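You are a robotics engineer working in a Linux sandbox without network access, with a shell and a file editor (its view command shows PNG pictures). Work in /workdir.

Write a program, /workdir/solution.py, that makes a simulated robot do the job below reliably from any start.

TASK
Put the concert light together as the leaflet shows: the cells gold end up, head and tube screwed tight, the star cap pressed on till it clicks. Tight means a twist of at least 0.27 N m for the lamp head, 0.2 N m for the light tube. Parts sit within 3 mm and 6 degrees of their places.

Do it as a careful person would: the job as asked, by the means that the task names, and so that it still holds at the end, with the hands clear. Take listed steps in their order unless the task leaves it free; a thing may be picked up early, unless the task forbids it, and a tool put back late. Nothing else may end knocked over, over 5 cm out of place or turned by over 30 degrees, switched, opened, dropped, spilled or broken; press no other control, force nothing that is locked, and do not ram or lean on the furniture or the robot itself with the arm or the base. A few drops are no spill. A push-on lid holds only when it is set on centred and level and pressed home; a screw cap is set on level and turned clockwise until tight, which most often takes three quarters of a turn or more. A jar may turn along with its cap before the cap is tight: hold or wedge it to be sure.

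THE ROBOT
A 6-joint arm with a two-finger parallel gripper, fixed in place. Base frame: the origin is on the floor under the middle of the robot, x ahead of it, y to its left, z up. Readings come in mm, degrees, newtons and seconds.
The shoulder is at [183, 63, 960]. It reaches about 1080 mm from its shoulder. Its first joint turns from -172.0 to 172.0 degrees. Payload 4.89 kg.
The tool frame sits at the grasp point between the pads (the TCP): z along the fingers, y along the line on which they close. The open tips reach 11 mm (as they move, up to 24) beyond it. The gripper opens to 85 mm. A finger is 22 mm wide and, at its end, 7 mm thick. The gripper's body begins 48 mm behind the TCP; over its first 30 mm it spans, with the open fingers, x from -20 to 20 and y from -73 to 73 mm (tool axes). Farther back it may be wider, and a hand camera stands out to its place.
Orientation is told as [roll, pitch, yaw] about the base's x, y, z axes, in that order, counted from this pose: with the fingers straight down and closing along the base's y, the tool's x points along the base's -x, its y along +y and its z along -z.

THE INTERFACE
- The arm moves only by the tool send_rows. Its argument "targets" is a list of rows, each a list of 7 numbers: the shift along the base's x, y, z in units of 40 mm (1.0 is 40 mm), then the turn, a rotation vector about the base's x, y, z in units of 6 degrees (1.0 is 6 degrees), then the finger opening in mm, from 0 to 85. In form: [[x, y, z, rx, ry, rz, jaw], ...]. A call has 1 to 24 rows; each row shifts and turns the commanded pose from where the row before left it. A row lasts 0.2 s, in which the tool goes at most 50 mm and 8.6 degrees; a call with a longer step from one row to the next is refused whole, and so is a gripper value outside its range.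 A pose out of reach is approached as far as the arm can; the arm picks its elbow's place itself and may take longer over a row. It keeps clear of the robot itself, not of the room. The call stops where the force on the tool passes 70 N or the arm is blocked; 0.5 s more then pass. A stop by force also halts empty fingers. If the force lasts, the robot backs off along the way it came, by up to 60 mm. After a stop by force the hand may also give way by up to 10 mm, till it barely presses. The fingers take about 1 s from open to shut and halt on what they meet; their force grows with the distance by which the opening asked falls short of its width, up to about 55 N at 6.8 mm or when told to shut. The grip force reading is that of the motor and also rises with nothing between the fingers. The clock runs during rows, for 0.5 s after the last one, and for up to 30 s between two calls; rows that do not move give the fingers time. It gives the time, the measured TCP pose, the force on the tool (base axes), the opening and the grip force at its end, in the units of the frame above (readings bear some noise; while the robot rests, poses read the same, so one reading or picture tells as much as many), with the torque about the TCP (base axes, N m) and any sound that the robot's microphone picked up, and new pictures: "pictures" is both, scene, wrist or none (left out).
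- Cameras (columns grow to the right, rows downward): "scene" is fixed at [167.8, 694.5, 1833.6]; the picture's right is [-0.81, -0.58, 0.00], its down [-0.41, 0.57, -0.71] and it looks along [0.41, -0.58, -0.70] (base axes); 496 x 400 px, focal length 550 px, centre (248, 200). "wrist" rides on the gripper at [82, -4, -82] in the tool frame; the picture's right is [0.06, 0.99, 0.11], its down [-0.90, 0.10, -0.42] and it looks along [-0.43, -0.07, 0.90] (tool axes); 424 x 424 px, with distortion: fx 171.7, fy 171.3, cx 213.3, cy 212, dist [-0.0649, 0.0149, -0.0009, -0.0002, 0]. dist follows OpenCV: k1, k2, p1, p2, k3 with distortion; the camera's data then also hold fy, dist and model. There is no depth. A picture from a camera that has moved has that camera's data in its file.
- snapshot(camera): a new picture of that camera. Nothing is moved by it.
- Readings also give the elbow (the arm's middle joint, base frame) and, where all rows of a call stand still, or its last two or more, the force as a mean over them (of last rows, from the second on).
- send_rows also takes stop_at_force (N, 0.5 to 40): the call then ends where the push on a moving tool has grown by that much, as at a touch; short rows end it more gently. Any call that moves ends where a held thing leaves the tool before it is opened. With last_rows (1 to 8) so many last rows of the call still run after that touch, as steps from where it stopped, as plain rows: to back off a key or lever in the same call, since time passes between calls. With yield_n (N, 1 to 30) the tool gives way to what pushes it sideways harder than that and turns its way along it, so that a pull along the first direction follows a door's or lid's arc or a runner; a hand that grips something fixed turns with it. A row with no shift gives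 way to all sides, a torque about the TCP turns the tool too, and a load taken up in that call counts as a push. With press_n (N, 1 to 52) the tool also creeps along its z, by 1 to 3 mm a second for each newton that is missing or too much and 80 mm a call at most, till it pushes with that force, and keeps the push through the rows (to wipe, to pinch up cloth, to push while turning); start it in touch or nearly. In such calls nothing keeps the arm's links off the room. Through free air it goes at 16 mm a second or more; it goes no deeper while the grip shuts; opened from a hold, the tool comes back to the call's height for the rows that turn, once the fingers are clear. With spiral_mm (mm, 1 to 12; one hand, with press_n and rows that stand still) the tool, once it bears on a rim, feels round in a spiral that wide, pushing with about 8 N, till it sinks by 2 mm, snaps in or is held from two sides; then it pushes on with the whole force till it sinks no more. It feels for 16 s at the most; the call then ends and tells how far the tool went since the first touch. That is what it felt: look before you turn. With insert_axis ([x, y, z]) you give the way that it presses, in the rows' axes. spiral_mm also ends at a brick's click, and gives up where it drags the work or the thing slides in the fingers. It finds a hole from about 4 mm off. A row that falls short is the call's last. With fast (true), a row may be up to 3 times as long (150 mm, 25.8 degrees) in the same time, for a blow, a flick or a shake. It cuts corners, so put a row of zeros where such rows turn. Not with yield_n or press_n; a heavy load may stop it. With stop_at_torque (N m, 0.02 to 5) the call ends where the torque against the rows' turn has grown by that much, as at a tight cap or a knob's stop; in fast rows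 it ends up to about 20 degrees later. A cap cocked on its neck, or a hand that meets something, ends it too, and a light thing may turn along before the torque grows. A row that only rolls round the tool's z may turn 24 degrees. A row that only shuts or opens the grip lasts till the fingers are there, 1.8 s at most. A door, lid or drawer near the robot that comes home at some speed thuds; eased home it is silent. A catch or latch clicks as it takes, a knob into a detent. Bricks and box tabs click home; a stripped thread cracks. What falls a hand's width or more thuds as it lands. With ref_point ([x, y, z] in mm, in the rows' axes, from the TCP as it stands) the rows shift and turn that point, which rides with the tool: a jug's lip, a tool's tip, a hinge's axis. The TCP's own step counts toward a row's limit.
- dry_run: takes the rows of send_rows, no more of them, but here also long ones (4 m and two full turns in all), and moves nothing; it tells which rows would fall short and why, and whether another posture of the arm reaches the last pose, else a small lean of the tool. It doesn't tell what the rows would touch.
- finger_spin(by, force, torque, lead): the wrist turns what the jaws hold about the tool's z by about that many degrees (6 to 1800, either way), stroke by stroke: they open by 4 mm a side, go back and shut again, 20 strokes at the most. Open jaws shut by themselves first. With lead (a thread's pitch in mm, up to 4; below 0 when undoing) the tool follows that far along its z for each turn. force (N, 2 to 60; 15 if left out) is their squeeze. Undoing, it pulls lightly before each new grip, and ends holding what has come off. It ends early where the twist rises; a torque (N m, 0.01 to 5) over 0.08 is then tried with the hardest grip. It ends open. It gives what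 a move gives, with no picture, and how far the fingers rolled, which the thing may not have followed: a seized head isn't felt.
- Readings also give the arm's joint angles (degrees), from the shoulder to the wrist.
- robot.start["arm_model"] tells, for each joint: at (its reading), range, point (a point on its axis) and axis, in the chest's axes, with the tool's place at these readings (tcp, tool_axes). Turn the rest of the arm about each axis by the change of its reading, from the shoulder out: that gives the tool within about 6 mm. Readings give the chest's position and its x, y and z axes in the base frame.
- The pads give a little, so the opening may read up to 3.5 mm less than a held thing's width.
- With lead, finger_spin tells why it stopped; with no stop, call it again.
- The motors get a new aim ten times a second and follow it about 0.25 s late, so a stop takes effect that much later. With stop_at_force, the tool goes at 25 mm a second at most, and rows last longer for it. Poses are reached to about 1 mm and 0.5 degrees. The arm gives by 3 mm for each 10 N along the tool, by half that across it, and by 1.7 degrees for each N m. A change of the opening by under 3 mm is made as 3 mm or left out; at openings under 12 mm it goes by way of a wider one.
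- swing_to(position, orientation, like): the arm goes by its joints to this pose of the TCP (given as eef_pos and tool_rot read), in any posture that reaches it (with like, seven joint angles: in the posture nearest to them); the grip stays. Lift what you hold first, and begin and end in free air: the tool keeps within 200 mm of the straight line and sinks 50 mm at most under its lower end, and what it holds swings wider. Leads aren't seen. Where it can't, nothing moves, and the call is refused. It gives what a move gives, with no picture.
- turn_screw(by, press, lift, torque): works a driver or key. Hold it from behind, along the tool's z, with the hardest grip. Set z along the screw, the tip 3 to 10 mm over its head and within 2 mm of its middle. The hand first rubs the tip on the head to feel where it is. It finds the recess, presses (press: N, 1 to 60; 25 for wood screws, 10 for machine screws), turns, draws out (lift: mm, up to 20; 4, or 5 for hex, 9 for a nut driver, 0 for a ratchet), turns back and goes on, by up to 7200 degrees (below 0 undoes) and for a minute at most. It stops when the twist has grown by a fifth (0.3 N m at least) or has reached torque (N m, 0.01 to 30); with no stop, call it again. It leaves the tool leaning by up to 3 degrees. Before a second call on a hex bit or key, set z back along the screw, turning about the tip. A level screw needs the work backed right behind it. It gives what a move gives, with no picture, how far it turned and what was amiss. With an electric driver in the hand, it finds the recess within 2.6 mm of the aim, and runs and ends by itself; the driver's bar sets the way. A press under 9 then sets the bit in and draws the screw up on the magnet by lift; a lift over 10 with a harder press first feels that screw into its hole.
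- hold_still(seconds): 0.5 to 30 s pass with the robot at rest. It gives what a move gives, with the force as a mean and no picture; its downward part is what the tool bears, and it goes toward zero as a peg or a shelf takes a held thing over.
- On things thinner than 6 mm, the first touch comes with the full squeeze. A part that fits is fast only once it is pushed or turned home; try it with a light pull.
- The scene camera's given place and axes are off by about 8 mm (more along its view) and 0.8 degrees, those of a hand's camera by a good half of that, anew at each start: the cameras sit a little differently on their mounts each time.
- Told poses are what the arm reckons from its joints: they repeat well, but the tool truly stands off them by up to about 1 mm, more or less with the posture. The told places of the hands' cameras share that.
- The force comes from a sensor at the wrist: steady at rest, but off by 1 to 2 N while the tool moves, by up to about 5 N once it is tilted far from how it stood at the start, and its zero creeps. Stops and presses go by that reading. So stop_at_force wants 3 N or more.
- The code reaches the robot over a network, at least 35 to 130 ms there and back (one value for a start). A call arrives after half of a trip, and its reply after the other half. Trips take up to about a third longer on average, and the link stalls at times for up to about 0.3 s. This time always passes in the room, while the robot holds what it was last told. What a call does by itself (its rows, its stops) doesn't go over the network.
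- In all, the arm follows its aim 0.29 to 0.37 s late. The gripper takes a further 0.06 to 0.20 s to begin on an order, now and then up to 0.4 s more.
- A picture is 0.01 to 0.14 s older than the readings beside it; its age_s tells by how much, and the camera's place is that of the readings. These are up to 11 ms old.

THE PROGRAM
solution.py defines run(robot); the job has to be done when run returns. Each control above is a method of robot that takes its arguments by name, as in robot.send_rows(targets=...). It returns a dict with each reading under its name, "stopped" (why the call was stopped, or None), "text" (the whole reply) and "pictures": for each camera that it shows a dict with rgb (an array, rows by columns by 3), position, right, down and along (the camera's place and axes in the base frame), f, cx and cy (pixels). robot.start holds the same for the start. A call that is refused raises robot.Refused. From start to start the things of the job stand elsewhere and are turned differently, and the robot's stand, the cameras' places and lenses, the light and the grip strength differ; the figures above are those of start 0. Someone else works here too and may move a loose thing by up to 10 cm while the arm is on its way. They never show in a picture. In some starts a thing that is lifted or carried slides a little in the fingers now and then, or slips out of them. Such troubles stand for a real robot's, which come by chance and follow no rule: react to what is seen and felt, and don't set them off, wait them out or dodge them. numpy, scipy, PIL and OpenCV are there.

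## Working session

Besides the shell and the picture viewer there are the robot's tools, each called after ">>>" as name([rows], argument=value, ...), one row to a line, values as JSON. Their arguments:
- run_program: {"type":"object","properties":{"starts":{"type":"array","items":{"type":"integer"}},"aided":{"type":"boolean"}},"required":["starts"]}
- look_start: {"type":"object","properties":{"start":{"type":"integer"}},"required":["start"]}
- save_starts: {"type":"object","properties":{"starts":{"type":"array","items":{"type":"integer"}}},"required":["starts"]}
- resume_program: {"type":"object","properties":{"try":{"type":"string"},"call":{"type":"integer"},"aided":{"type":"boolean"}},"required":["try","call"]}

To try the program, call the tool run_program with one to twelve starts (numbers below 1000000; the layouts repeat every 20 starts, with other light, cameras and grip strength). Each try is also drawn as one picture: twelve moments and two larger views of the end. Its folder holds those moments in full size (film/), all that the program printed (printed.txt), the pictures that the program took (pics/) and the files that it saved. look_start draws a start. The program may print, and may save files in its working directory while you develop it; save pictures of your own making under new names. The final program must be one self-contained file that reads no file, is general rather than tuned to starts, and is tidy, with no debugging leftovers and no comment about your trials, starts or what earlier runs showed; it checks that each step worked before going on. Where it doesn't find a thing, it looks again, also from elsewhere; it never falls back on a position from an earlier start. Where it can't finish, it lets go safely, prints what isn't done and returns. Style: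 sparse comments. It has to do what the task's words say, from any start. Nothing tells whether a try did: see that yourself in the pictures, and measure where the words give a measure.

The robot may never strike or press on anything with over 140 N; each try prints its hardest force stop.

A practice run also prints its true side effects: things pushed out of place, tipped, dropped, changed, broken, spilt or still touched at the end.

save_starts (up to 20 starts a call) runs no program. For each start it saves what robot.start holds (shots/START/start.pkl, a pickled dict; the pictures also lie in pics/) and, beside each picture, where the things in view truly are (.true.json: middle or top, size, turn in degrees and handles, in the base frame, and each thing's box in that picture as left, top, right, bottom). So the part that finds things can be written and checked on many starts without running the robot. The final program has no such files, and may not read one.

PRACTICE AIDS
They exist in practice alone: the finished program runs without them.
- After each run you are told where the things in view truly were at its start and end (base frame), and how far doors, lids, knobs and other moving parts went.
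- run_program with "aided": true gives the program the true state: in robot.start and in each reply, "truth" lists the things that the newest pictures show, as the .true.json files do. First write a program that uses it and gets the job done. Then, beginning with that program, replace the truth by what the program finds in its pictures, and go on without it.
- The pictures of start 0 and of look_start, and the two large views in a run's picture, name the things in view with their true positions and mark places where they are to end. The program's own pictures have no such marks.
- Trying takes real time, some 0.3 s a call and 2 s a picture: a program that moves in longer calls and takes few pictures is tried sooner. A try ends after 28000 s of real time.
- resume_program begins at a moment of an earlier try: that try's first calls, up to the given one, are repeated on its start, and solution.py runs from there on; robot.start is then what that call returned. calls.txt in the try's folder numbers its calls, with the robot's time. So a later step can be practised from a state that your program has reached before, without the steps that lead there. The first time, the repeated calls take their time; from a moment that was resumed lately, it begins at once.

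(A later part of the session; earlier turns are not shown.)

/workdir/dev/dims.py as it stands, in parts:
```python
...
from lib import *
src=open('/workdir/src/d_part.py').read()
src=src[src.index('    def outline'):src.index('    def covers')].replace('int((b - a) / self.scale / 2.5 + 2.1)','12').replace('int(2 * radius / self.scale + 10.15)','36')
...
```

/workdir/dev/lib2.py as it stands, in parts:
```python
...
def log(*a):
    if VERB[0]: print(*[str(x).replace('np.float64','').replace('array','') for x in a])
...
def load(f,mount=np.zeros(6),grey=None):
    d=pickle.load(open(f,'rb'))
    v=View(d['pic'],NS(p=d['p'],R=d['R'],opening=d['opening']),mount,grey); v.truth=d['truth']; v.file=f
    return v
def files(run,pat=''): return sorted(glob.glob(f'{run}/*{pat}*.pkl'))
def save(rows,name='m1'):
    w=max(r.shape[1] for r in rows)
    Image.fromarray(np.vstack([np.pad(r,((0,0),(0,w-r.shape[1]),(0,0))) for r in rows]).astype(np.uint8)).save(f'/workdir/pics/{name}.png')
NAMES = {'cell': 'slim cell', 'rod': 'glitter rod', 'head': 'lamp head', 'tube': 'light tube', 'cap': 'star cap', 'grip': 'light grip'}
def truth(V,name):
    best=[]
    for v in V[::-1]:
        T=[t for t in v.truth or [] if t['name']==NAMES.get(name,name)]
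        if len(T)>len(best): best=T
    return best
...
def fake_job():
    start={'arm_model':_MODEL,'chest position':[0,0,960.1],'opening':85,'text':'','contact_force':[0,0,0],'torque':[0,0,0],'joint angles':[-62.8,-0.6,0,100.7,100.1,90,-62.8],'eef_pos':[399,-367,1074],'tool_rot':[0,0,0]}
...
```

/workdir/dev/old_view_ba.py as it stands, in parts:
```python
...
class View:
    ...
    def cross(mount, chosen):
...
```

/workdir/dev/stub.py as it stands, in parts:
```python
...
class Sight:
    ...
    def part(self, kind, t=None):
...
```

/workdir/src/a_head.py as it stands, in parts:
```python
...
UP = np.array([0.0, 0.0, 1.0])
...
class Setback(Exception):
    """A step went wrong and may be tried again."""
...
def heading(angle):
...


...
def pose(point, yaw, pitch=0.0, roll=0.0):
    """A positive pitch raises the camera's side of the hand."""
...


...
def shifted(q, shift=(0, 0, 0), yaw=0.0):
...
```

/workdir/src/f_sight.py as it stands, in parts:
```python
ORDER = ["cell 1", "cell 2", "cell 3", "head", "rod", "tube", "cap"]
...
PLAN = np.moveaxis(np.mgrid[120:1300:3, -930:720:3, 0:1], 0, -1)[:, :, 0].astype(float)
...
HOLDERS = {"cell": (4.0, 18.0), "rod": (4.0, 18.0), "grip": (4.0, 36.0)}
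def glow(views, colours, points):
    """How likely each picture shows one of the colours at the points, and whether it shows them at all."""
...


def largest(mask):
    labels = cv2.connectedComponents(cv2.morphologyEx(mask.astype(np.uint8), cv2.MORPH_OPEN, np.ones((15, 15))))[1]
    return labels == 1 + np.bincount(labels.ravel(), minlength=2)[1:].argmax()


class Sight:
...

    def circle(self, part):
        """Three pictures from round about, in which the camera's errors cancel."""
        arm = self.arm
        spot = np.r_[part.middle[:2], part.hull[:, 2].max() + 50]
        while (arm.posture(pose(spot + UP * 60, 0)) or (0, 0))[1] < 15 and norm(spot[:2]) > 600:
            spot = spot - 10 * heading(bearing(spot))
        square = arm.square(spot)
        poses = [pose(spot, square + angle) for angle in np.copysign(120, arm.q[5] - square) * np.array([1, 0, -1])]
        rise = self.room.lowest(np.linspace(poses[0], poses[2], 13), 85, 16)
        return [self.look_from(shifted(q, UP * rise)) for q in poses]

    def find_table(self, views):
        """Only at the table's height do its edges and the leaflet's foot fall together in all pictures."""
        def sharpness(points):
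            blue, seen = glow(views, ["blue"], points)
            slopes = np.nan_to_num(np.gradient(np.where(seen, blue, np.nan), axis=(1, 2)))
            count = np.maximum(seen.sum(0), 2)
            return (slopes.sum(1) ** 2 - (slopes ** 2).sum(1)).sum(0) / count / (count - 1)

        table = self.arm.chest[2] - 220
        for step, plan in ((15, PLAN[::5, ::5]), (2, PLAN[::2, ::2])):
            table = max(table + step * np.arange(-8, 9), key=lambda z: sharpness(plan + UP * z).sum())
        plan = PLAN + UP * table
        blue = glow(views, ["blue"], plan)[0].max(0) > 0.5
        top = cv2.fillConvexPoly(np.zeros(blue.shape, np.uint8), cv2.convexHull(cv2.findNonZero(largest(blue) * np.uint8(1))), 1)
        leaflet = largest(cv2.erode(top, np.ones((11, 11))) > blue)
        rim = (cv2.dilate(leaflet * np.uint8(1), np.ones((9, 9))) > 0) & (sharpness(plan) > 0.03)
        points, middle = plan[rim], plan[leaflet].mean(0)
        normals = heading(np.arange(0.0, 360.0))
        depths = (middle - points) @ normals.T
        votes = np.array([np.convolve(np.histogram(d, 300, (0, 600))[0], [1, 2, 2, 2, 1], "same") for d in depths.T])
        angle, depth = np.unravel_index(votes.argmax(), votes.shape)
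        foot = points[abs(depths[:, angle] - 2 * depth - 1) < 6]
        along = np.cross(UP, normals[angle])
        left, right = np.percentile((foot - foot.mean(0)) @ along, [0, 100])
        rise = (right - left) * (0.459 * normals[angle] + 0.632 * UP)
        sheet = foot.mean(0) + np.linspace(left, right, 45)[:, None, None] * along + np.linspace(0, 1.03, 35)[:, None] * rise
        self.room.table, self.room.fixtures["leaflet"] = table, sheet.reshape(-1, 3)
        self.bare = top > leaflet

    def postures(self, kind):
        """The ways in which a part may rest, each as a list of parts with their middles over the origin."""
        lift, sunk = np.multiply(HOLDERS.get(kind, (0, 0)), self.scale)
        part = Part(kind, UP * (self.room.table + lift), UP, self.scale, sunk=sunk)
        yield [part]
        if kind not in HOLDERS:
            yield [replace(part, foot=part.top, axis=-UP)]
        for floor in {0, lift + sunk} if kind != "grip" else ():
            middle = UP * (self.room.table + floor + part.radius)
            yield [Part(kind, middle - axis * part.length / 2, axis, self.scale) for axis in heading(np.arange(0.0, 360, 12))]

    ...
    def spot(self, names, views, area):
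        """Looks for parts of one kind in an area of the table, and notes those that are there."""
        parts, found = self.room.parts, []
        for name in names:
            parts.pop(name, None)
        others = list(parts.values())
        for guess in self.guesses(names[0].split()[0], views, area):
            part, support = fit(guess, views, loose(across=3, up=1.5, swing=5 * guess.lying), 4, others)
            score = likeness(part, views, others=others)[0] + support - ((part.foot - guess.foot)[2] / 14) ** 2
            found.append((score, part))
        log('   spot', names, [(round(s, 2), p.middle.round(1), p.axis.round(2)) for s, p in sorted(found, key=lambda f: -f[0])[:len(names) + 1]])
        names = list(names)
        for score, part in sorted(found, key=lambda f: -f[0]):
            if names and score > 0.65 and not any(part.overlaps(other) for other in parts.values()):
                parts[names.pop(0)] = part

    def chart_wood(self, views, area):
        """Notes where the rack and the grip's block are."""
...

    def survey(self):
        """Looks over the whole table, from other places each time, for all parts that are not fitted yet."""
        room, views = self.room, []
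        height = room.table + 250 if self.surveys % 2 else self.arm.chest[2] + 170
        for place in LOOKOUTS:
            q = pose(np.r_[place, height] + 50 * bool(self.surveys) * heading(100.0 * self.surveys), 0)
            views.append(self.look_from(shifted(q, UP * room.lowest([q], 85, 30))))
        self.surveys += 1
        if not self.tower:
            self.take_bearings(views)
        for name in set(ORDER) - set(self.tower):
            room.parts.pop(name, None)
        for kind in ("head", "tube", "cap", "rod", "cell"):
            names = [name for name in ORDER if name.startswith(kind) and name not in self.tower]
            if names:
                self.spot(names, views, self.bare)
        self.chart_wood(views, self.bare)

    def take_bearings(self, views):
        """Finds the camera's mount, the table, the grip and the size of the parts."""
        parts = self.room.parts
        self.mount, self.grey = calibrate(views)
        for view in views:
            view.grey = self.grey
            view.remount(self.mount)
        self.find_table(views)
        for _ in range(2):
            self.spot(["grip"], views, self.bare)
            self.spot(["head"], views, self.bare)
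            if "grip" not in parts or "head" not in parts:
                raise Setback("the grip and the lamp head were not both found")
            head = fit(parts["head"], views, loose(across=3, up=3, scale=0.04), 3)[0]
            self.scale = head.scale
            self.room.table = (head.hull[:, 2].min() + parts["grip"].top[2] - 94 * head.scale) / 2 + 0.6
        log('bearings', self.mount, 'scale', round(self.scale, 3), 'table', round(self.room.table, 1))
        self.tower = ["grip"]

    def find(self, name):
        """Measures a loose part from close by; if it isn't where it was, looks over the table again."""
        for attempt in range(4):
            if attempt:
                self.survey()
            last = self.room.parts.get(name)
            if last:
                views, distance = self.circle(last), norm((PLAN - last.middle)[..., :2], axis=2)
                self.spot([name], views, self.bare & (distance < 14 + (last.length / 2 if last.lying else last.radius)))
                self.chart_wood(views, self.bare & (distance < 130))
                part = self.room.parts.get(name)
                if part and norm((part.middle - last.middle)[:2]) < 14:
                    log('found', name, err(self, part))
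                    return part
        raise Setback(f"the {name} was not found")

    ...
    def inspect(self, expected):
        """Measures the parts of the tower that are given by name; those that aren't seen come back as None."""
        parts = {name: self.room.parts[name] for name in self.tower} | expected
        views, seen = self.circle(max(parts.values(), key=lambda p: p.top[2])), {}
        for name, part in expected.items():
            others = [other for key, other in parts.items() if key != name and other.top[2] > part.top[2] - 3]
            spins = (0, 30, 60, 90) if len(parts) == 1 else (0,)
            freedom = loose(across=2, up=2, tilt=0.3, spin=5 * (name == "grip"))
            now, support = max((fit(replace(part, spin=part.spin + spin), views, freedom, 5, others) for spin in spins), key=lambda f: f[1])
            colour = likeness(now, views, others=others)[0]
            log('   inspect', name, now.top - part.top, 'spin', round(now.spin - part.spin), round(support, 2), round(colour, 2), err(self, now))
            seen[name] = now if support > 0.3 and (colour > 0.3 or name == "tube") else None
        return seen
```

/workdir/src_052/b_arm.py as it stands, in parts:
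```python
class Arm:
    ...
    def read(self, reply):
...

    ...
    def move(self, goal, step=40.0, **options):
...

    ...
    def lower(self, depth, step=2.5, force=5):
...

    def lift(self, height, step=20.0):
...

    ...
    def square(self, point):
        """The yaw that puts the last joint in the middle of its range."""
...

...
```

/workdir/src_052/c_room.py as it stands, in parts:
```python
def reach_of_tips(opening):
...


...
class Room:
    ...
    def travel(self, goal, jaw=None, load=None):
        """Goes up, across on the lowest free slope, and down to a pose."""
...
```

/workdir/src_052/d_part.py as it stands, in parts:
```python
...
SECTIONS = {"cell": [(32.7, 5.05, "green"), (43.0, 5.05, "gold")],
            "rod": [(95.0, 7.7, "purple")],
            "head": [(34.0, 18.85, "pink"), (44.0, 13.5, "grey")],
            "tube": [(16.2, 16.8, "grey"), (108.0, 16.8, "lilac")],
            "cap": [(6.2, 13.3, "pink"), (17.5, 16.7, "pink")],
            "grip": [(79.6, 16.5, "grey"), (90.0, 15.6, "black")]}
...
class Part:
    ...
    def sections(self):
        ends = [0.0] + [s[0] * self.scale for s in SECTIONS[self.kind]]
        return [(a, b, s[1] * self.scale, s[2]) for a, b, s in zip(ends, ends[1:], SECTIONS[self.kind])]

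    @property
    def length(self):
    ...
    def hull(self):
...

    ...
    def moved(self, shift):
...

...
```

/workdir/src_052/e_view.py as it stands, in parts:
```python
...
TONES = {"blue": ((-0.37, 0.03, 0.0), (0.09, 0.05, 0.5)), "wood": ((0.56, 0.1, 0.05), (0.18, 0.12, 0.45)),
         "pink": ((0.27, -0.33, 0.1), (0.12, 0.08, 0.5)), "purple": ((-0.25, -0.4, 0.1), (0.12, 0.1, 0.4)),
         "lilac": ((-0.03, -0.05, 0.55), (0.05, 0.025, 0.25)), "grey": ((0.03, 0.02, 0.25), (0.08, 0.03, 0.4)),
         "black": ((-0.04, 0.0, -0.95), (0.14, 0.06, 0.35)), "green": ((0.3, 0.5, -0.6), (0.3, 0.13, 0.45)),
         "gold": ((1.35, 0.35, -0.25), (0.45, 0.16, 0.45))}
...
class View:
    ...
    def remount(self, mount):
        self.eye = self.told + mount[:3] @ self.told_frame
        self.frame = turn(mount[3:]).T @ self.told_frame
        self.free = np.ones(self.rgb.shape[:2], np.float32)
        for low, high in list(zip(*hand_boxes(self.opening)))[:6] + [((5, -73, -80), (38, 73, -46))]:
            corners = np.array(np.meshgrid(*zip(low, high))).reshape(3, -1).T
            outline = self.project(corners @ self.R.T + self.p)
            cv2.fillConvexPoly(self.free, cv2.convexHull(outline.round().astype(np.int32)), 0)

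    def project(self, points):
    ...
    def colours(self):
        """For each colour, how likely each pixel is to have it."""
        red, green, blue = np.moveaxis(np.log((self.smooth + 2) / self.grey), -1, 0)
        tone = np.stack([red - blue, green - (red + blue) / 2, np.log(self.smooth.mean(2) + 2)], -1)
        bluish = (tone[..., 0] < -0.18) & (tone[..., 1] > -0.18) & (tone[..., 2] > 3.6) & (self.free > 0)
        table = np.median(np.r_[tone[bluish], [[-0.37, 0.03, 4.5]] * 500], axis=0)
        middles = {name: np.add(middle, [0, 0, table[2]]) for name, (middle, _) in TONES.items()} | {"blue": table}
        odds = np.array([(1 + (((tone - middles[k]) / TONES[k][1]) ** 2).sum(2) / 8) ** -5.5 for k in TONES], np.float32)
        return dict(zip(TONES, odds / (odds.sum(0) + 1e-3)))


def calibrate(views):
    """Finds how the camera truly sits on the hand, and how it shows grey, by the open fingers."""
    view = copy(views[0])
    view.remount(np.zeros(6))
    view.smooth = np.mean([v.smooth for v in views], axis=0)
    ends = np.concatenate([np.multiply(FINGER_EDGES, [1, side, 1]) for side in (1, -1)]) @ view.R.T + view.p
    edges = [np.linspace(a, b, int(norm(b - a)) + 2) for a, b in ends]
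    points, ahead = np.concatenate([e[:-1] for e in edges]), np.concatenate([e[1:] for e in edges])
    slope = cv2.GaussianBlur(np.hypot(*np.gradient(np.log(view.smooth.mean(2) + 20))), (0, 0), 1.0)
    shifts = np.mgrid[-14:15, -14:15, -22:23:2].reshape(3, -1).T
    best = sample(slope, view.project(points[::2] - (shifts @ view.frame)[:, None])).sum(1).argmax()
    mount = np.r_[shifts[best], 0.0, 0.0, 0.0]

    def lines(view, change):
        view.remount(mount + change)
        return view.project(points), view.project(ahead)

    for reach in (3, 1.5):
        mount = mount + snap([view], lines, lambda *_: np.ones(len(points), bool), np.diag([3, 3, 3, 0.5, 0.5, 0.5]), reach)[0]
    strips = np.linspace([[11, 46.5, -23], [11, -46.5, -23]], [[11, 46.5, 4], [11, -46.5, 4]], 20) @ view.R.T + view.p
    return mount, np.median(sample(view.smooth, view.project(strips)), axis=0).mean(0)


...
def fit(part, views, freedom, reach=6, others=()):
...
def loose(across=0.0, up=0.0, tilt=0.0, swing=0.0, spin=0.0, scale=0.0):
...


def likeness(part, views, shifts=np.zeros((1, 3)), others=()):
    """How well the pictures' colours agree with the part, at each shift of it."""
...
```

View /workdir/pics/m1.png

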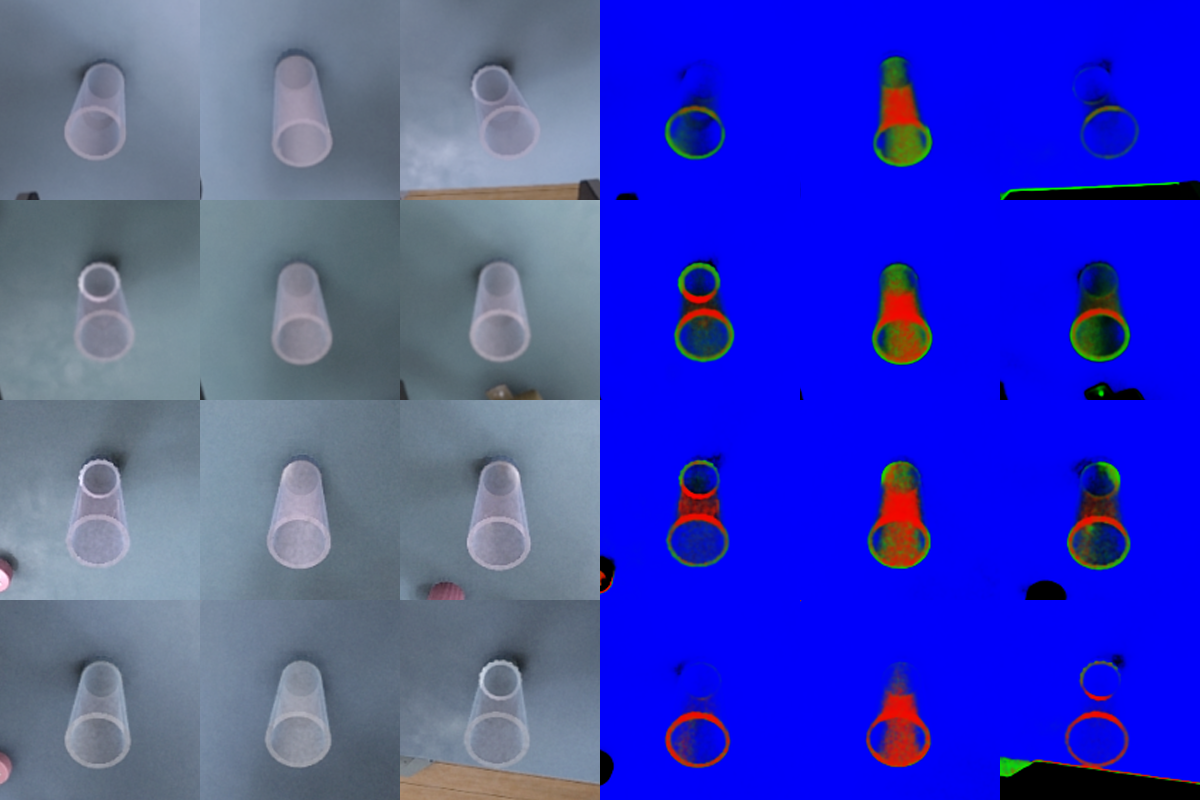

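```bash
cd /workdir && cp -r src src_090 && python - <<'E'
import re
p='src/e_view.py'; s=open(p).read()
old=s[s.index("        odds = np.array([(1 + (((tone"):s.index("def calibrate")]
new='''        odds = np.array([(1 + (((tone - middles[k]) / TONES[k][1]) ** 2).sum(2) / 8) ** -5.5 for k in TONES], np.float32)
        odds = dict(zip(TONES, odds / (odds.sum(0) + 1e-3)))
        # Seen through the standing tube, the table is only a little redder than round about.
        tint = (tone - table) @ [0.5, -1, 0] * 400 + 128
        tint -= cv2.medianBlur(np.where(odds["blue"] > 0.9, tint, 128).clip(0, 255).astype(np.uint8), 91)
        return odds | {"clear": np.float32(np.clip(tint / 24 - 0.5, 0, 1) * (odds["blue"] + odds["grey"] + odds["lilac"]))}


'''
s=s.replace(old,new); open(p,'w').write(s)
E
cat > /tmp/a.py <<'E'
exec(open('/workdir/dev/lib2.py').read())
rows=[]
for r,n in [('090_start6',11),('090_start2',17),('090_start1',11),('090_start14',11)]:
    F=files('/workdir/runs/'+r)
    m,g=calibrate([load(f) for f in F[:6]])
    V=[load(f,m,g) for f in F[n:n+3]+[F[n+3+(r[-1] in '62')]]]
    rows.append(np.hstack([cv2.resize(np.stack([v.colours['clear']*255,v.rgb[...,1]*.6,v.rgb[...,2]*.6],-1),(318,318),interpolation=cv2.INTER_AREA) for v in V]))
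save(rows)
E
OMP_NUM_THREADS=1 python /tmp/a.py
```

```text
(no output)
```

View /workdir/pics/m1.png

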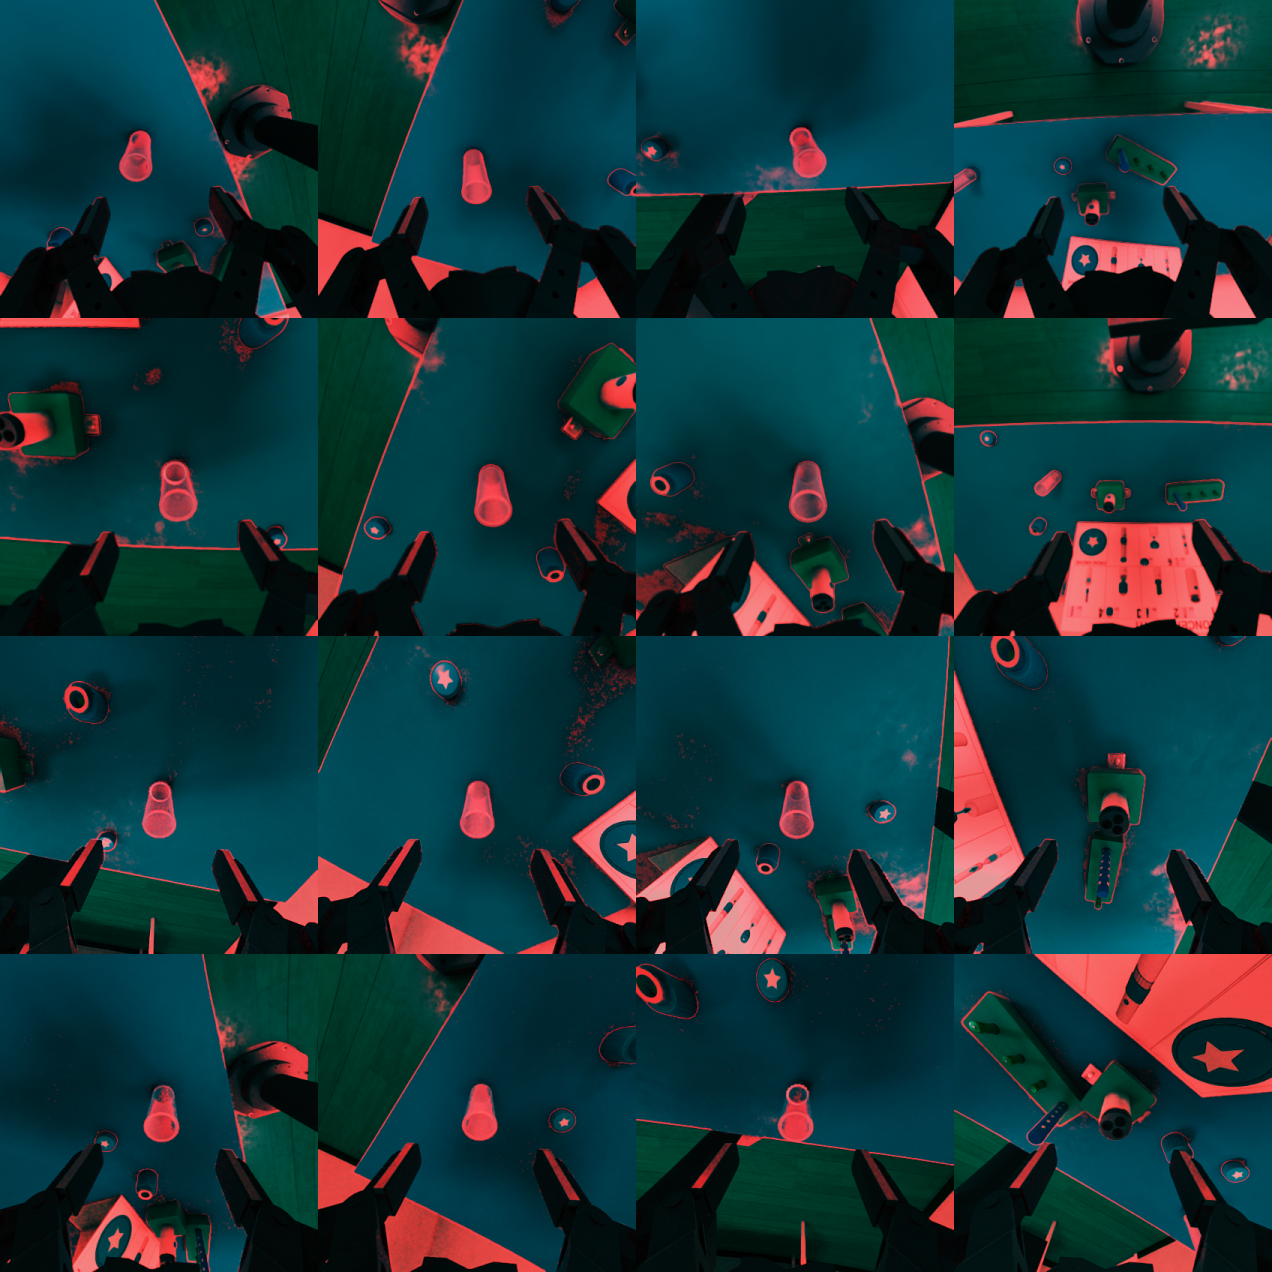

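```bash
cd /workdir && python - <<'E'
p='src/d_part.py'; s=open(p).read()
s=s.replace('''        ends = [0.0] + [s[0] * self.scale for s in SECTIONS[self.kind]]
        return [(a, b, s[1] * self.scale, s[2]) for a, b, s in zip(ends, ends[1:], SECTIONS[self.kind])]
''','''        ends = [0.0] + [s[0] * self.scale for s in SECTIONS[self.kind]]
        clear = self.kind == "tube" and not self.lying
        return [(a, b, s[1] * self.scale, "clear" if clear else s[2]) for a, b, s in zip(ends, ends[1:], SECTIONS[self.kind])]
''')
open(p,'w').write(s)
p='src/f_sight.py'; s=open(p).read()
old=s[s.index("    def find_table"):s.index("    def postures")]
new='''    def find_table(self, views):
        """Finds the table's height, roughly by the pictures and then by a light touch far from all things."""
        arm, room = self.arm, self.room
        room.table = max(arm.chest[2] - np.arange(100, 350, 8), key=lambda z: sharpness(views, PLAN[::4, ::4] + UP * z).sum())
        self.chart_table(views)
        blue, seen = glow(views, ["blue"], PLAN + UP * room.table)
        empty = cv2.medianBlur(np.uint8(self.bare & (blue.sum(0) > 0.6 * seen.sum(0))), 3)
        gaps = 3 * cv2.distanceTransform(empty, cv2.DIST_L2, 5)
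        spot = PLAN.reshape(-1, 3)[np.argmax(np.minimum(gaps, 200) - norm((PLAN - arm.p)[..., :2], axis=2) / 4)]
        room.travel(pose(spot + UP * (room.table + 150), arm.square(spot)), 0)
        arm.move(shifted(arm.q, -UP * 100), step=10, stop_at_force=6)
        room.table = arm.touch(60) - reach_of_tips(0)
        arm.lift(150)
        self.chart_table(views)

    def chart_table(self, views):
        """Notes where the leaflet stands, and where else on the table parts may be."""
        plan = PLAN + UP * self.room.table
        blue = glow(views, ["blue"], plan)[0].max(0) > 0.5
        top = cv2.fillConvexPoly(np.zeros(blue.shape, np.uint8), cv2.convexHull(cv2.findNonZero(largest(blue) * np.uint8(1))), 1)
        leaflet = largest(cv2.erode(top, np.ones((11, 11))) > blue)
        rim = (cv2.dilate(leaflet * np.uint8(1), np.ones((9, 9))) > 0) & (sharpness(views, plan) > 0.03)
        points, middle = plan[rim], plan[leaflet].mean(0)
        normals = heading(np.arange(0.0, 360.0))
        depths = (middle - points) @ normals.T
        votes = np.array([np.convolve(np.histogram(d, 300, (0, 600))[0], [1, 2, 2, 2, 1], "same") for d in depths.T])
        angle, depth = np.unravel_index(votes.argmax(), votes.shape)
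        foot, back = points[abs(depths[:, angle] - 2 * depth - 1) < 6], normals[angle]
        along = np.cross(UP, back)
        left, right = np.percentile((foot - foot.mean(0)) @ along, [0, 100])
        centre, width = foot.mean(0) + along * (left + right) / 2, right - left
        sheet = np.mgrid[-0.5:0.5:45j, 0:1.03:35j].reshape(2, -1).T @ [along, 0.459 * back + 0.632 * UP]
        self.room.fixtures["leaflet"] = centre + width * sheet
        self.bare = (top > leaflet) & (((plan - centre) @ back < 0) | (abs((plan - centre) @ along) > width / 2))

'''
s=s.replace(old,new)
s=s.replace('''def largest(mask):''','''def sharpness(views, points):
    """How well the edges of the table's colour fall together in all pictures, as they do at its height."""
    blue, seen = glow(views, ["blue"], points)
    slopes = np.nan_to_num(np.gradient(np.where(seen, blue, np.nan), axis=(1, 2)))
    count = np.maximum(seen.sum(0), 2)
    return (slopes.sum(1) ** 2 - (slopes ** 2).sum(1)).sum(0) / count / (count - 1)


def largest(mask):''')
s=s.replace('''        if kind not in HOLDERS:
            yield [replace''','''        if kind in ("head", "cap"):
            yield [replace''')
open(p,'w').write(s)
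E
grep -n "lower" runs/090_start1/moves.txt | grep push | cut -c1-260 | head; grep -n "touch at" runs/090_start1/log.txt runs/090_start14/log.txt
```

```text
81:105 mount.fasten.push.lower 163.8 [546.9, -240.5, 866.4] [0.2, 0.0, -40.5] F [0.1, 0.2, 1.6] T [-0.03, 0.02, 0.0] o 0.0 ['stopped in row 15: the force on the tool changed by as much as was asked; the commanded po']
127:161 mount.fasten.push.lower 247.6 [537.5, -232.8, 866.1] [-0.1, 0.0, -40.8] F [0.5, 0.1, 1.1] T [0.0, 0.07, 0.01] o 0.0 ['stopped in row 15: the force on the tool changed by as much as was asked; the commanded po']
174:218 mount.fasten.push.lower 330.1 [534.9, -246.0, 866.2] [-0.1, 0.4, -41.8] F [1.0, -0.2, 1.2] T [0.01, 0.15, 0.01] o 0.0 ['stopped in row 15: the force on the tool changed by as much as was asked; the commanded po']
1549:1829 mount.fasten.push.lower 2545.6 [539.8, -239.7, 970.1] [0.0, 0.2, -41.0] F [1.4, -1.1, 1.2] T [0.17, 0.2, 0.01] o 0.0 ['stopped in row 8: the force on the tool changed by as much as was asked; the commanded pos']
1707:2031 mount.fasten.push.lower 2816.9 [540.8, -239.4, 996.7] [-0.2, 0.2, -41.1] F [1.9, -1.0, 1.2] T [0.16, 0.26, 0.02] o 0.0 ['stopped in row 8: the force on the tool changed by as much as was asked; the commanded pos']
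runs/090_start1/log.txt:31:[105]    touch at 1.4
runs/090_start1/log.txt:45:[161]    touch at 1.4
runs/090_start1/log.txt:59:[218]    touch at 1.3
runs/090_start1/log.txt:331:[1829]    touch at 1.2
runs/090_start1/log.txt:379:[2031]    touch at 3.0
runs/090_start14/log.txt:31:[112]    touch at 1.3
runs/090_start14/log.txt:45:[167]    touch at 1.4
runs/090_start14/log.txt:59:[224]    touch at 1.5
runs/090_start14/log.txt:157:[820]    touch at 0.5
runs/090_start14/log.txt:203:[1010]    touch at 2.6
```

```bash
cd /workdir && python - <<'E'
p='src/f_sight.py'; s=open(p).read()
s=s.replace('''        room.table = arm.touch(60) - reach_of_tips(0)
''','''        if not arm.lower(55):
            raise Setback("the table was not felt")
        log('table', room.table, arm.p[2] - reach_of_tips(0))
        room.table = arm.p[2] - reach_of_tips(0)
''')
old=s[s.index("        for _ in range(2):\n            self.spot([\"grip\"]"):s.index("        log('bearings'")]
new='''        for _ in range(2):
            self.spot(["grip"], views, self.bare)
            if "grip" not in parts:
                raise Setback("the grip was not found")
            tries = [fit(parts["grip"].moved(UP * rise), views, loose(across=3, up=4), 4) for rise in (-6, 0, 6)]
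            grip = max(tries, key=lambda f: f[1] + likeness(f[0], views)[0])[0]
            self.scale = (grip.top[2] - self.room.table) / (HOLDERS["grip"][0] + grip.length / grip.scale)
        self.spot(["grip"], views, self.bare)
'''
s=s.replace(old,new)
open(p,'w').write(s)
E
cat > dev/s1.py <<'E'
exec(open('/workdir/dev/lib2.py').read())
from multiprocessing import Pool
def one(r):
    F=files(r,'survey')[:6]; V=[load(f) for f in F]
    J=fake_job(); S=J.sight; room=J.room
    tt=min(truth(V,k)[0]['foot_top_z'][0] for k in ('head','cap') if truth(V,k))
    ts=sum(max(truth(V,k)[0]['size']) for k in ('tube','rod','grip','cell holder'))/(108+95+90+170)
    out=[]
    def find_table(views):
        rough=max(J.arm.chest[2] - np.arange(100, 350, 8), key=lambda z: sharpness(views, PLAN[::4, ::4] + UP * z).sum())
        out.append('rough %+d'%(rough-tt)); room.table=tt+.3; S.chart_table(views)
    S.find_table=find_table
    it=iter(V); S.look_from=lambda q: next(it); room.lowest=lambda *a,**k:0
    L=[]; globals()['log']=lambda *a: L.append(a)
    try: S.survey()
    except Setback as e: out.append('SETBACK '+str(e))
    out.append('s %.3f %+.3f'%(ts,S.scale-ts))
    for a in L:
        if 'spot' in a[0]:
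            out.append(a[1][0][:4]+' '+'/'.join('%.2f'%x[0] for x in a[2]))
    for n in ['grip']+ORDER:
        p=room.parts.get(n); T=truth(V,n.split()[0])
        if p is None: out.append('MISSING '+n); continue
        t=min(T,key=lambda t:norm(t['centre']-p.middle)); e=p.middle-t['centre']
        if norm(e)>6.5 or (t['tilt']>45)!=p.lying or p.axis[2]<-.5 or (p.lying and p.axis@heading(t['yaw']-90.)<.98): out.append(f'BAD {n} {e} {p.axis}')
    return r[-11:]+' '+' '.join(out)
R=sorted(sum([glob.glob('/workdir/runs/'+a) for a in sys.argv[1:]],[]),key=lambda s:int(s.split('start')[1]))
with Pool(2) as P:
    for l in P.imap(one,R): print(l,flush=True)
E
time OMP_NUM_THREADS=1 python dev/s1.py '04[23]_*' '090_*'
```

```text
/042_start0 rough -3 s 1.002 +0.011 grip 1.24 grip 1.23 grip 1.22 head 1.05/0.95 tube 0.96/0.83 cap 1.19/1.16 rod 1.26/0.51 cell 0.91/0.85/0.72
/043_start1 rough +11 s 0.991 -0.004 grip 1.42/0.50 grip 1.43/0.55 grip 1.43/0.50 head 1.22/0.97 tube 1.11/0.60 cap 1.27/0.90 rod 1.30 cell 1.18/1.12/1.11
/090_start1 rough +11 s 0.991 -0.006 grip 1.42/0.51 grip 1.43/0.73 grip 1.43/0.73 head 1.22/0.98 tube 1.14/0.63 cap 1.27/0.93 rod 1.30 cell 1.14/1.14/1.13
/043_start2 rough +11 s 0.957 -0.001 grip 1.13 grip 1.23 grip 1.26 head 1.02/0.87 tube 0.94/0.79 cap 1.22/1.09 rod 1.12 cell 0.36 MISSING cell 1 MISSING cell 2 MISSING cell 3
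/090_start2 rough +11 s 0.957 +0.003 grip 1.13 grip 1.22 grip 1.24 head 1.01/0.88 tube 0.93/0.79 cap 1.23/1.09 rod 1.11 cell 0.39 MISSING cell 1 MISSING cell 2 MISSING cell 3
/042_start3 rough +1 s 1.076 +0.008 grip 1.12 grip 1.23 grip 1.23 head 0.97/0.89 tube 0.99/0.75 cap 1.29/1.09 rod 1.27 cell 0.73 MISSING cell 2 MISSING cell 3
/043_start4 rough +7 s 1.035 -0.010 grip 1.27 grip 1.29 grip 1.29 head 1.10/0.72 tube 0.87/0.68 cap 1.34/1.01 rod 1.16 cell 0.95/0.87/0.84
/042_start5 rough +6 s 1.015 +0.023 grip 1.19/0.38 grip 1.17/0.42 grip 1.16/0.42 head 0.98/0.91 tube 0.83/0.61 cap 1.12/1.08 rod 1.09 cell 0.50 MISSING cell 1 MISSING cell 2 MISSING cell 3
/042_start6 rough +5 s 0.987 -0.004 grip 1.34/0.39 grip 1.36 grip 1.37 head 1.10/0.98 tube 0.86/0.85 cap 1.30/1.04 rod 1.27 cell 1.00/0.98/0.89 BAD tube [259.68 415.42  38.15] [0. 0. 1.]
/090_start6 rough +5 s 0.987 -0.004 grip 1.34/0.39 grip 1.36 grip 1.37 head 1.10/0.98 tube 0.86/0.85 cap 1.30/1.04 rod 1.27 cell 1.00/0.98/0.89 BAD tube [259.68 415.42  38.15] [0. 0. 1.]
/043_start7 rough +2 s 0.989 -0.014 grip 1.27/0.40 grip 1.30/0.40 grip 1.30/0.43 head 1.11/0.95 tube 1.02/0.86 cap 1.39/1.13 rod 1.30/0.64 cell 1.07/1.04/0.93/0.44
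/042_start8 rough +9 s 0.989 -0.010 grip 1.37/0.77 grip 1.41/0.77 grip 1.41/0.77 head 1.14/1.00 tube 0.79/0.78 cap 1.22/1.01 rod 1.27 cell 0.94/0.93/0.93
/042_start9 rough +10 s 0.965 -0.002 grip 1.10/0.44 grip 1.18 grip 1.19 head 0.96/0.77 tube 0.95/0.41 cap 1.27/1.13 rod 1.03 cell 0.97/0.88/0.79
042_start10 rough +2 s 0.944 -0.005 grip 1.06 grip 1.23 grip 1.26 head 1.09/0.72 tube 1.04/0.55 cap 1.36/1.08 rod 1.25/0.59 cell 0.89/0.84 MISSING cell 3
042_start11 rough +9 s 0.965 -0.007 grip 1.20 grip 1.29 grip 1.30 head 1.02/0.77 tube 0.78/0.66 cap 1.22/1.04 rod 1.29/0.43 cell 0.96/0.96/0.88
043_start12 rough +1 s 1.000 -0.016 grip 1.36 grip 1.38 grip 1.38 head 1.03/0.84 tube 0.94/0.53 cap 1.30/1.09 rod 1.29 cell 0.87/0.87/0.86
042_start13 rough +7 s 0.933 -0.001 grip 1.06/0.40 grip 1.31/0.41 grip 1.35/0.41 head 1.16/0.76 tube 1.12/0.63 cap 1.41/1.19 rod 1.23 cell 1.12/1.06/0.90
042_start14 rough +3 s 1.015 -0.006 grip 1.38/0.51 grip 1.38/0.49 grip 1.38/0.50 head 1.19/0.83 tube 1.21/0.47 cap 1.38/1.15 rod 1.20 cell 1.07/1.07/0.92
090_start14 rough +3 s 1.015 -0.005 grip 1.37/0.50 grip 1.37/0.49 grip 1.37/0.50 head 1.19/0.81 tube 1.20/0.50 cap 1.38/1.14 rod 1.19 cell 1.07/1.07/0.93
043_start15 rough +8 s 0.965 -0.007 grip 1.24/0.44 grip 1.34/0.44 grip 1.35/0.44 head 1.03/0.99 tube 0.85/0.77 cap 1.36/1.18 rod 1.29 cell 1.05/1.00/1.00
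043_start16 rough +0 s 1.030 +0.014 grip 1.28/0.84 grip 1.34/0.82 grip 1.34/0.83 head 1.09/0.73 tube 0.95/0.79 cap 1.25/1.04 rod 1.23/0.52 cell 0.95/0.89/0.86
043_start17 rough +1 s 1.030 -0.001 grip 1.34/0.46 grip 1.35/0.44 grip 1.35/0.46 head 1.19/0.97 tube 0.97/0.55 cap 1.39/1.18 rod 1.31 cell 1.22/1.21/1.16
043_start18 rough +8 s 1.030 -0.010 grip 1.40 grip 1.40 grip 1.39 head 1.18/0.92 tube 1.06/0.67 cap 1.34/1.12 rod 1.28 cell 1.00/0.94/0.91
043_start19 rough +7 s 0.972 -0.005 grip 1.29/0.44 grip 1.36/0.44 grip 1.37/0.45 head 1.08/0.90 tube 1.20/0.70 cap 1.30/1.13 rod 1.25 cell 0.90/0.89/0.83
real	1m24.905s
user	2m40.071s
sys	0m4.764s
```

```bash
cd /workdir && python - <<'E'
p='src/e_view.py'; s=open(p).read()
s=s.replace('''            corners = np.array(np.meshgrid(*zip(low, high))).reshape(3, -1).T
            outline = self.project(corners @ self.R.T + self.p)
            cv2.fillConvexPoly(self.free, cv2.convexHull(outline.round().astype(np.int32)), 0)
''','''            self.blank(np.array(list(product(*zip(low, high)))) @ self.R.T + self.p)

    def blank(self, points):
        cv2.fillConvexPoly(self.free, cv2.convexHull(self.project(points).round().astype(np.int32)), 0)
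''')
s=s.replace('''        return odds | {"clear": np.float32(np.clip(tint / 24 - 0.5, 0, 1) * (odds["blue"] + odds["grey"] + odds["lilac"]))}
''','''        clear = np.float32(np.clip(tint / 24 - 0.5, 0, 1) * (odds["blue"] + odds["grey"] + odds["lilac"]))
        return odds | {"clear": 0.8 * clear, "lilac": (clear + odds["lilac"]) / 2}
''')
open(p,'w').write(s)
p='src/f_sight.py'; s=open(p).read()
s=s.replace('''        sheet = np.mgrid[-0.5:0.5:45j, 0:1.03:35j].reshape(2, -1).T @ [along, 0.459 * back + 0.632 * UP]
        self.room.fixtures["leaflet"] = centre + width * sheet
''','''        side, slope = np.mgrid[-0.5:0.5:45j, 0:2:61j].reshape(2, -1, 1)
        self.room.fixtures["leaflet"] = centre + width * (side * along + 0.473 * slope * back + 0.651 * (1 - abs(1 - slope)) * UP)
''')
s=s.replace('''        others = list(parts.values())
        for guess in self.guesses''','''        for view in views:
            view.blank(self.room.fixtures["leaflet"])
        others = list(parts.values())
        for guess in self.guesses''')
s=s.replace('''            found.append((score, part))''','''            found.append((score + 0.08 * (part.upright and part.kind != "tube"), part))''')
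s=s.replace('''        for kind in ("head", "tube", "cap", "rod", "cell"):
            names = [name for name in ORDER if name.startswith(kind) and name not in self.tower]
            if names:
                self.spot(names, views, self.bare)
        self.chart_wood(views, self.bare)
''','''        self.chart_wood(views, self.bare)
        rack = PLAN[self.wood & ~self.near(room.parts["grip"].foot, 70)]
        if len(rack) and "head" not in self.tower:
            middle = np.median(rack, axis=0)
            self.spot_missing(("rod", "cell"), self.circle(middle, room.table + 90), self.near(middle, 110))
        self.spot_missing(("head", "tube", "cap", "rod", "cell"), views, self.bare)

    def spot_missing(self, kinds, views, area):
        for kind in kinds:
            names = [name for name in ORDER if name.startswith(kind) and name not in self.room.parts]
            if names:
                self.spot(names, views, area)

    def near(self, point, radius):
        return self.bare & (norm((PLAN - point)[..., :2], axis=2) < radius)
''')
s=s.replace('''    def circle(self, part):
        """Three pictures from round about, in which the camera's errors cancel."""
        arm = self.arm
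        spot = np.r_[part.middle[:2], part.hull[:, 2].max() + 50]
''','''    def circle(self, point, height):
        """Three pictures from round about, in which the camera's errors cancel."""
        arm = self.arm
        spot = np.r_[point[:2], height + 50]
''')
s=s.replace('''                views, distance = self.circle(last), norm((PLAN - last.middle)[..., :2], axis=2)
                self.spot([name], views, self.bare & (distance < 14 + (last.length / 2 if last.lying else last.radius)))
                self.chart_wood(views, self.bare & (distance < 130))
''','''                views = self.circle(last.middle, last.hull[:, 2].max())
                self.spot([name], views, self.near(last.middle, 14 + (last.length / 2 if last.lying else last.radius)))
                self.chart_wood(views, self.near(last.middle, 130))
''')
s=s.replace('''        views, seen = self.circle(max(parts.values(), key=lambda p: p.top[2])), {}''','''        views, seen = self.circle(parts["grip"].top, max(p.top[2] for p in parts.values())), {}''')
open(p,'w').write(s)
E
cat > dev/s2.py <<'E'
exec(open('/workdir/dev/lib2.py').read())
from multiprocessing import Pool
def one(r):
    F=files(r); V=[load(f) for f in F[:6]]
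    J=fake_job(); S=J.sight; room=J.room
    tt=min(truth(V,k)[0]['foot_top_z'][0] for k in ('head','cap') if truth(V,k))
    def find_table(views):
        room.table=tt+.3; S.chart_table(views)
    S.find_table=find_table
    S.take_bearings(V)
    out=[]; G=[f for f in F if 'find' in f and 'survey' not in f]
    grip=room.parts['grip']
    for i in range(0,min(len(G),30)-2,3):
        W=[load(f,S.mount,S.grey) for f in G[i:i+3]]
        if norm(W[0].p-W[2].p)>5: break
        T=[(k,t) for k in NAMES if k!='grip' for t in truth(W,k)]
        k,t=min(T,key=lambda a:norm((a[1]['centre']-W[0].p)[:2]))
        L=[]; globals()['log']=lambda *a: L.append(a)
        room.parts={'grip':grip}
        S.spot([k],W,S.near(np.array(t['centre']),14+(54 if t['tilt']>45 else t['size'][0]/2)))
        o=k+' '+'/'.join('%.2f'%x[0] for x in L[0][2]); p=room.parts.get(k)
        if p is None: o+=' MISSING'
        else:
            e=p.middle-t['centre']
            if norm(e[:2])>(2.5 if p.lying else 1.3) or (t['tilt']>45)!=p.lying or p.axis[2]<-.5 or (p.lying and p.axis@heading(t['yaw']-90.)<.995): o+=f' BAD {e} {p.axis}'
            if p.lying: o+=' flip %.3f'%(likeness(p,W)[0]-likeness(replace(p,foot=p.top,axis=-p.axis),W)[0])
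        out.append(o)
    return r[-11:]+' '+' | '.join(out)
R=sorted(sum([glob.glob('/workdir/runs/'+a) for a in sys.argv[1:]],[]),key=lambda s:int(s.split('start')[1]))
with Pool(2) as P:
    for l in P.imap(one,R): print(l,flush=True)
E
sed -i 's/it=iter(V); S.look_from/it=iter(V); S.circle=lambda *a: [load(f,S.mount,S.grey) for f in (files(r,"rod.take.find") or files(r,"survey")[6:9] or F)[:3]]; S.look_from/' dev/s1.py
OMP_NUM_THREADS=1 python dev/s1.py '04[23]_*' | sed 's/grip [0-9./]* grip [0-9./]* //';  OMP_NUM_THREADS=1 python dev/s2.py '04[23]_*' '090_*'
```

```text
/042_start0 rough -3 s 1.002 +0.011 grip 1.30 rod 1.40 cell  head 1.13/0.95 tube 1.07/0.67 cap 1.27/1.16 cell 0.99/0.93/0.79
/043_start1 rough +11 s 0.991 -0.004 grip 1.51/0.50 rod 1.40/0.36 cell  head 1.30/0.97 tube 1.21/0.77 cap 1.35/0.90 cell 1.26/1.20/1.19
/043_start2 rough +11 s 0.957 -0.001 grip 1.34 rod 1.25/0.31 cell  head 1.10/0.87 tube 1.01/0.67 cap 1.30/1.09 cell 0.44 MISSING cell 1 MISSING cell 2 MISSING cell 3
/042_start3 rough +1 s 1.076 +0.008 grip 1.31 rod 1.28 cell  head 1.05/0.89 tube 1.05/0.69 cap 1.37/1.09 cell 0.81 MISSING cell 2 MISSING cell 3
/043_start4 rough +7 s 1.035 -0.010 grip 1.37 rod 1.28 cell  head 1.18/0.72 tube 0.98/0.47 cap 1.42/1.01 cell 1.03/0.95/0.92
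/042_start5 rough +6 s 1.015 +0.023 grip 1.24/0.50 rod 1.16 cell  head 1.06/0.91 tube 0.92/0.55 cap 1.20/1.08 cell 0.58 MISSING cell 1 MISSING cell 2 MISSING cell 3
/042_start6 rough +5 s 0.987 -0.004 grip 1.45 rod 1.34/0.29 cell  head 1.18/0.98 tube 0.97/0.61 cap 1.38/1.04 cell 1.08/1.06/0.96
/043_start7 rough +2 s 0.989 -0.014 grip 1.38 rod 1.37 cell 0.44 head 1.19/0.95 tube 1.15/0.62 cap 1.47/1.13 cell 1.15/1.12/1.05/0.52
/042_start8 rough +9 s 0.989 -0.010 grip 1.49/0.57 rod 1.47/0.37 cell  head 1.22/1.00 tube 0.91/0.77 cap 1.30/1.01 cell 1.02/1.01/1.01
/042_start9 rough +10 s 0.965 +0.008 grip 1.27 rod 0.90/0.77 cell 0.05/-0.01/-0.01 head 1.03/0.73 tube 1.02/0.64 cap 1.33/1.14 cell 1.04/0.96/0.86 BAD rod [-3.91 11.43  0.78] [0. 0. 1.]
042_start10 rough +2 s 0.944 -0.005 grip 1.34 rod 1.30/0.34 cell  head 1.17/0.72 tube 1.11/0.64 cap 1.44/1.08 cell 0.97/0.92 MISSING cell 3
042_start11 rough +9 s 0.965 -0.007 grip 1.38 rod 1.36/0.26 cell  head 1.10/0.77 tube 0.88/0.46 cap 1.30/1.04 cell 1.04/1.04/0.96
043_start12 rough +1 s 1.000 -0.016 grip 1.47/0.54 rod 1.35/0.34 cell  head 1.11/0.84 tube 1.02/0.63 cap 1.39/1.09 cell 0.96/0.95/0.93
042_start13 rough +7 s 0.933 -0.001 grip 1.43/0.49 rod 1.41/0.37 cell  head 1.24/0.76 tube 1.21/0.90 cap 1.49/1.19 cell 1.20/1.14/0.99
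042_start14 rough +3 s 1.015 -0.004 grip 1.47 rod 1.34 cell  head 1.27/0.66 tube 1.28/0.60 cap 1.46/1.15 cell 1.15/1.14/1.00
043_start15 rough +8 s 0.965 -0.007 grip 1.43/0.52 rod 1.36 cell  head 1.11/0.97 tube 0.97/0.56 cap 1.44/1.09 cell 1.13/1.08/1.08
043_start16 rough +0 s 1.030 +0.014 grip 1.42 rod 1.35 cell  head 1.17/0.73 tube 1.05/0.64 cap 1.33/1.04 cell 1.03/0.97/0.94
043_start17 rough +1 s 1.030 -0.001 grip 1.43/0.54 rod 1.42 cell  head 1.27/0.97 tube 1.11/0.63 cap 1.47/1.18 cell 1.30/1.29/1.22
043_start18 rough +8 s 1.030 -0.010 grip 1.47 rod 1.40 cell  head 1.26/0.92 tube 1.11/0.84 cap 1.42/1.12 cell 1.08/1.02/0.99
043_start19 rough +7 s 0.972 -0.005 grip 1.45/0.52 rod 1.46/0.40 cell  head 1.16/0.90 tube 1.27/0.71 cap 1.38/1.13 cell 0.98/0.97/0.93
/042_start0 cell 1.30 | cell 1.25 | cell 1.21 | head 1.29/0.77 | rod 1.40 | tube 1.29/0.41 flip 0.145 | cap 1.56/1.08 | cap 1.56/1.06
/043_start1 cell 1.43 | cell 1.41 | cell 1.37 | head 1.40/0.85 | rod 1.40/0.36 | tube 1.44/0.39 flip 0.166
/090_start1 tube 1.46/0.35 flip 0.162 | tube 1.22/0.33 | cell 1.45 | cell 1.41 | cell 1.42 | head 1.38/0.85 | rod 1.42 | tube 1.23/0.36 | cap 1.54/1.09
/043_start2 cell 1.16 | cell 1.16 | cell 1.03 | head 1.25/0.73 | rod 1.25/0.31 | tube 1.34/0.52 flip 0.157 | cap 1.50/1.13
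/090_start2 tube 1.36/0.52 flip 0.167 | tube 1.08/0.29
/042_start3 cell 1.27 | cell 1.25 | cell 1.13 | head 1.23/0.72 | rod 1.28 BAD [-1.26  0.91 -1.1 ] [0. 0. 1.] | tube 1.28/0.62 flip 0.113
/043_start4 cell 1.24 | cell 1.25 | cell 1.13 | head 1.16/0.66 | rod 1.28 | tube 1.27/0.57 flip 0.154 | cap 1.48/1.11
/042_start5 cell 1.17 | cell 1.15 | cell 1.02 | head 1.21/0.67 | rod 1.16 | tube 1.22/0.49 flip 0.117 | cap 1.51/1.06
/042_start6 cell 1.30 | cell 1.33 | cell 1.28 BAD [-1.55 -0.39 -0.6 ] [0. 0. 1.] | head 1.25/0.69 BAD [-1.47 -0.54 -0.83] [0. 0. 1.] | rod 1.34/0.29 BAD [-1.26  0.62 -1.76] [0. 0. 1.] | tube 1.18/0.48 flip 0.102 | cap 1.43/0.95 BAD [-1.54  0.75 -0.25] [0. 0. 1.]
/090_start6 tube 1.19/0.43 flip 0.111 | tube 1.11/0.31 BAD [-1.24  0.58 -1.71] [0. 0. 1.]
/043_start7 cell 1.36 | cell 1.29 | cell 1.19 | head 1.28/0.81 | rod 1.37 | tube 1.26/0.52 flip 0.115 | cap 1.52/1.01
/042_start8 cell 1.33 | cell 1.34 | cell 1.21 | head 1.39/0.86 | head 1.32/0.82 | rod 1.47/0.37 | tube 1.26/0.42 flip 0.148
/042_start9 cell 1.17 | cell 1.11
042_start10 cell 1.23 | cell 1.17 | cell 1.15 | head 1.25/0.72 | rod 1.30/0.34 | tube 1.37/0.34 flip 0.162 | cap 1.46/1.03
042_start11 cell 1.38 | cell 1.33 | cell 1.24 | head 1.20/0.68 | rod 1.36/0.26 | tube 1.34/0.45 flip 0.132
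043_start12 cell 1.29 | cell 1.19 | cell 1.14 | head 1.24/0.80 | rod 1.35/0.34 BAD [-0.94 -1.23 -0.99] [0. 0. 1.] | tube 1.22/0.47 flip 0.129 | cap 1.52/1.09
042_start13 cell 1.30/0.41 | cell 1.24 | cell 1.23 | head 1.30/0.84 | rod 1.41/0.37 | tube 1.44/0.54 flip 0.146 | cap 1.59/1.10
042_start14 cell 1.39 | cell 1.34 | cell 1.30 | head 1.34/0.79 | rod 1.34 | tube 1.48/0.41 flip 0.186 | cap 1.56/1.07
090_start14 tube 1.48/0.35 flip 0.174 | tube 1.24/0.42 | cell 1.35 | cell 1.39 | cell 1.36 | head 1.34/0.77 | rod 1.35 | tube 1.24/0.40 | cap 1.54/1.08
043_start15 cell 1.29 | cell 1.29 | cell 1.23 | head 1.17/0.78 | rod 1.36 | tube 1.16/0.39 flip 0.125 | cap 1.51/1.03
043_start16 cell 1.33 | cell 1.30 | cell 1.15 | head 1.27/0.70 | rod 1.35 | tube 1.28/0.49 flip 0.150 | cap 1.45/0.96
043_start17 cell 1.38/0.47 | cell 1.37 | cell 1.41 | head 1.33/0.72 | rod 1.42 | tube 1.39/0.47 flip 0.113 | cap 1.57/1.04
043_start18 cell 1.33 | cell 1.30 | cell 1.23 | head 1.31/0.69 | rod 1.40 | tube 1.42/0.42 flip 0.146 | cap 1.48/0.96
043_start19 cell 1.31 | cell 1.29 | cell 1.24 | head 1.33/0.76 | rod 1.46/0.40 | tube 1.44/0.71 flip 0.142
```

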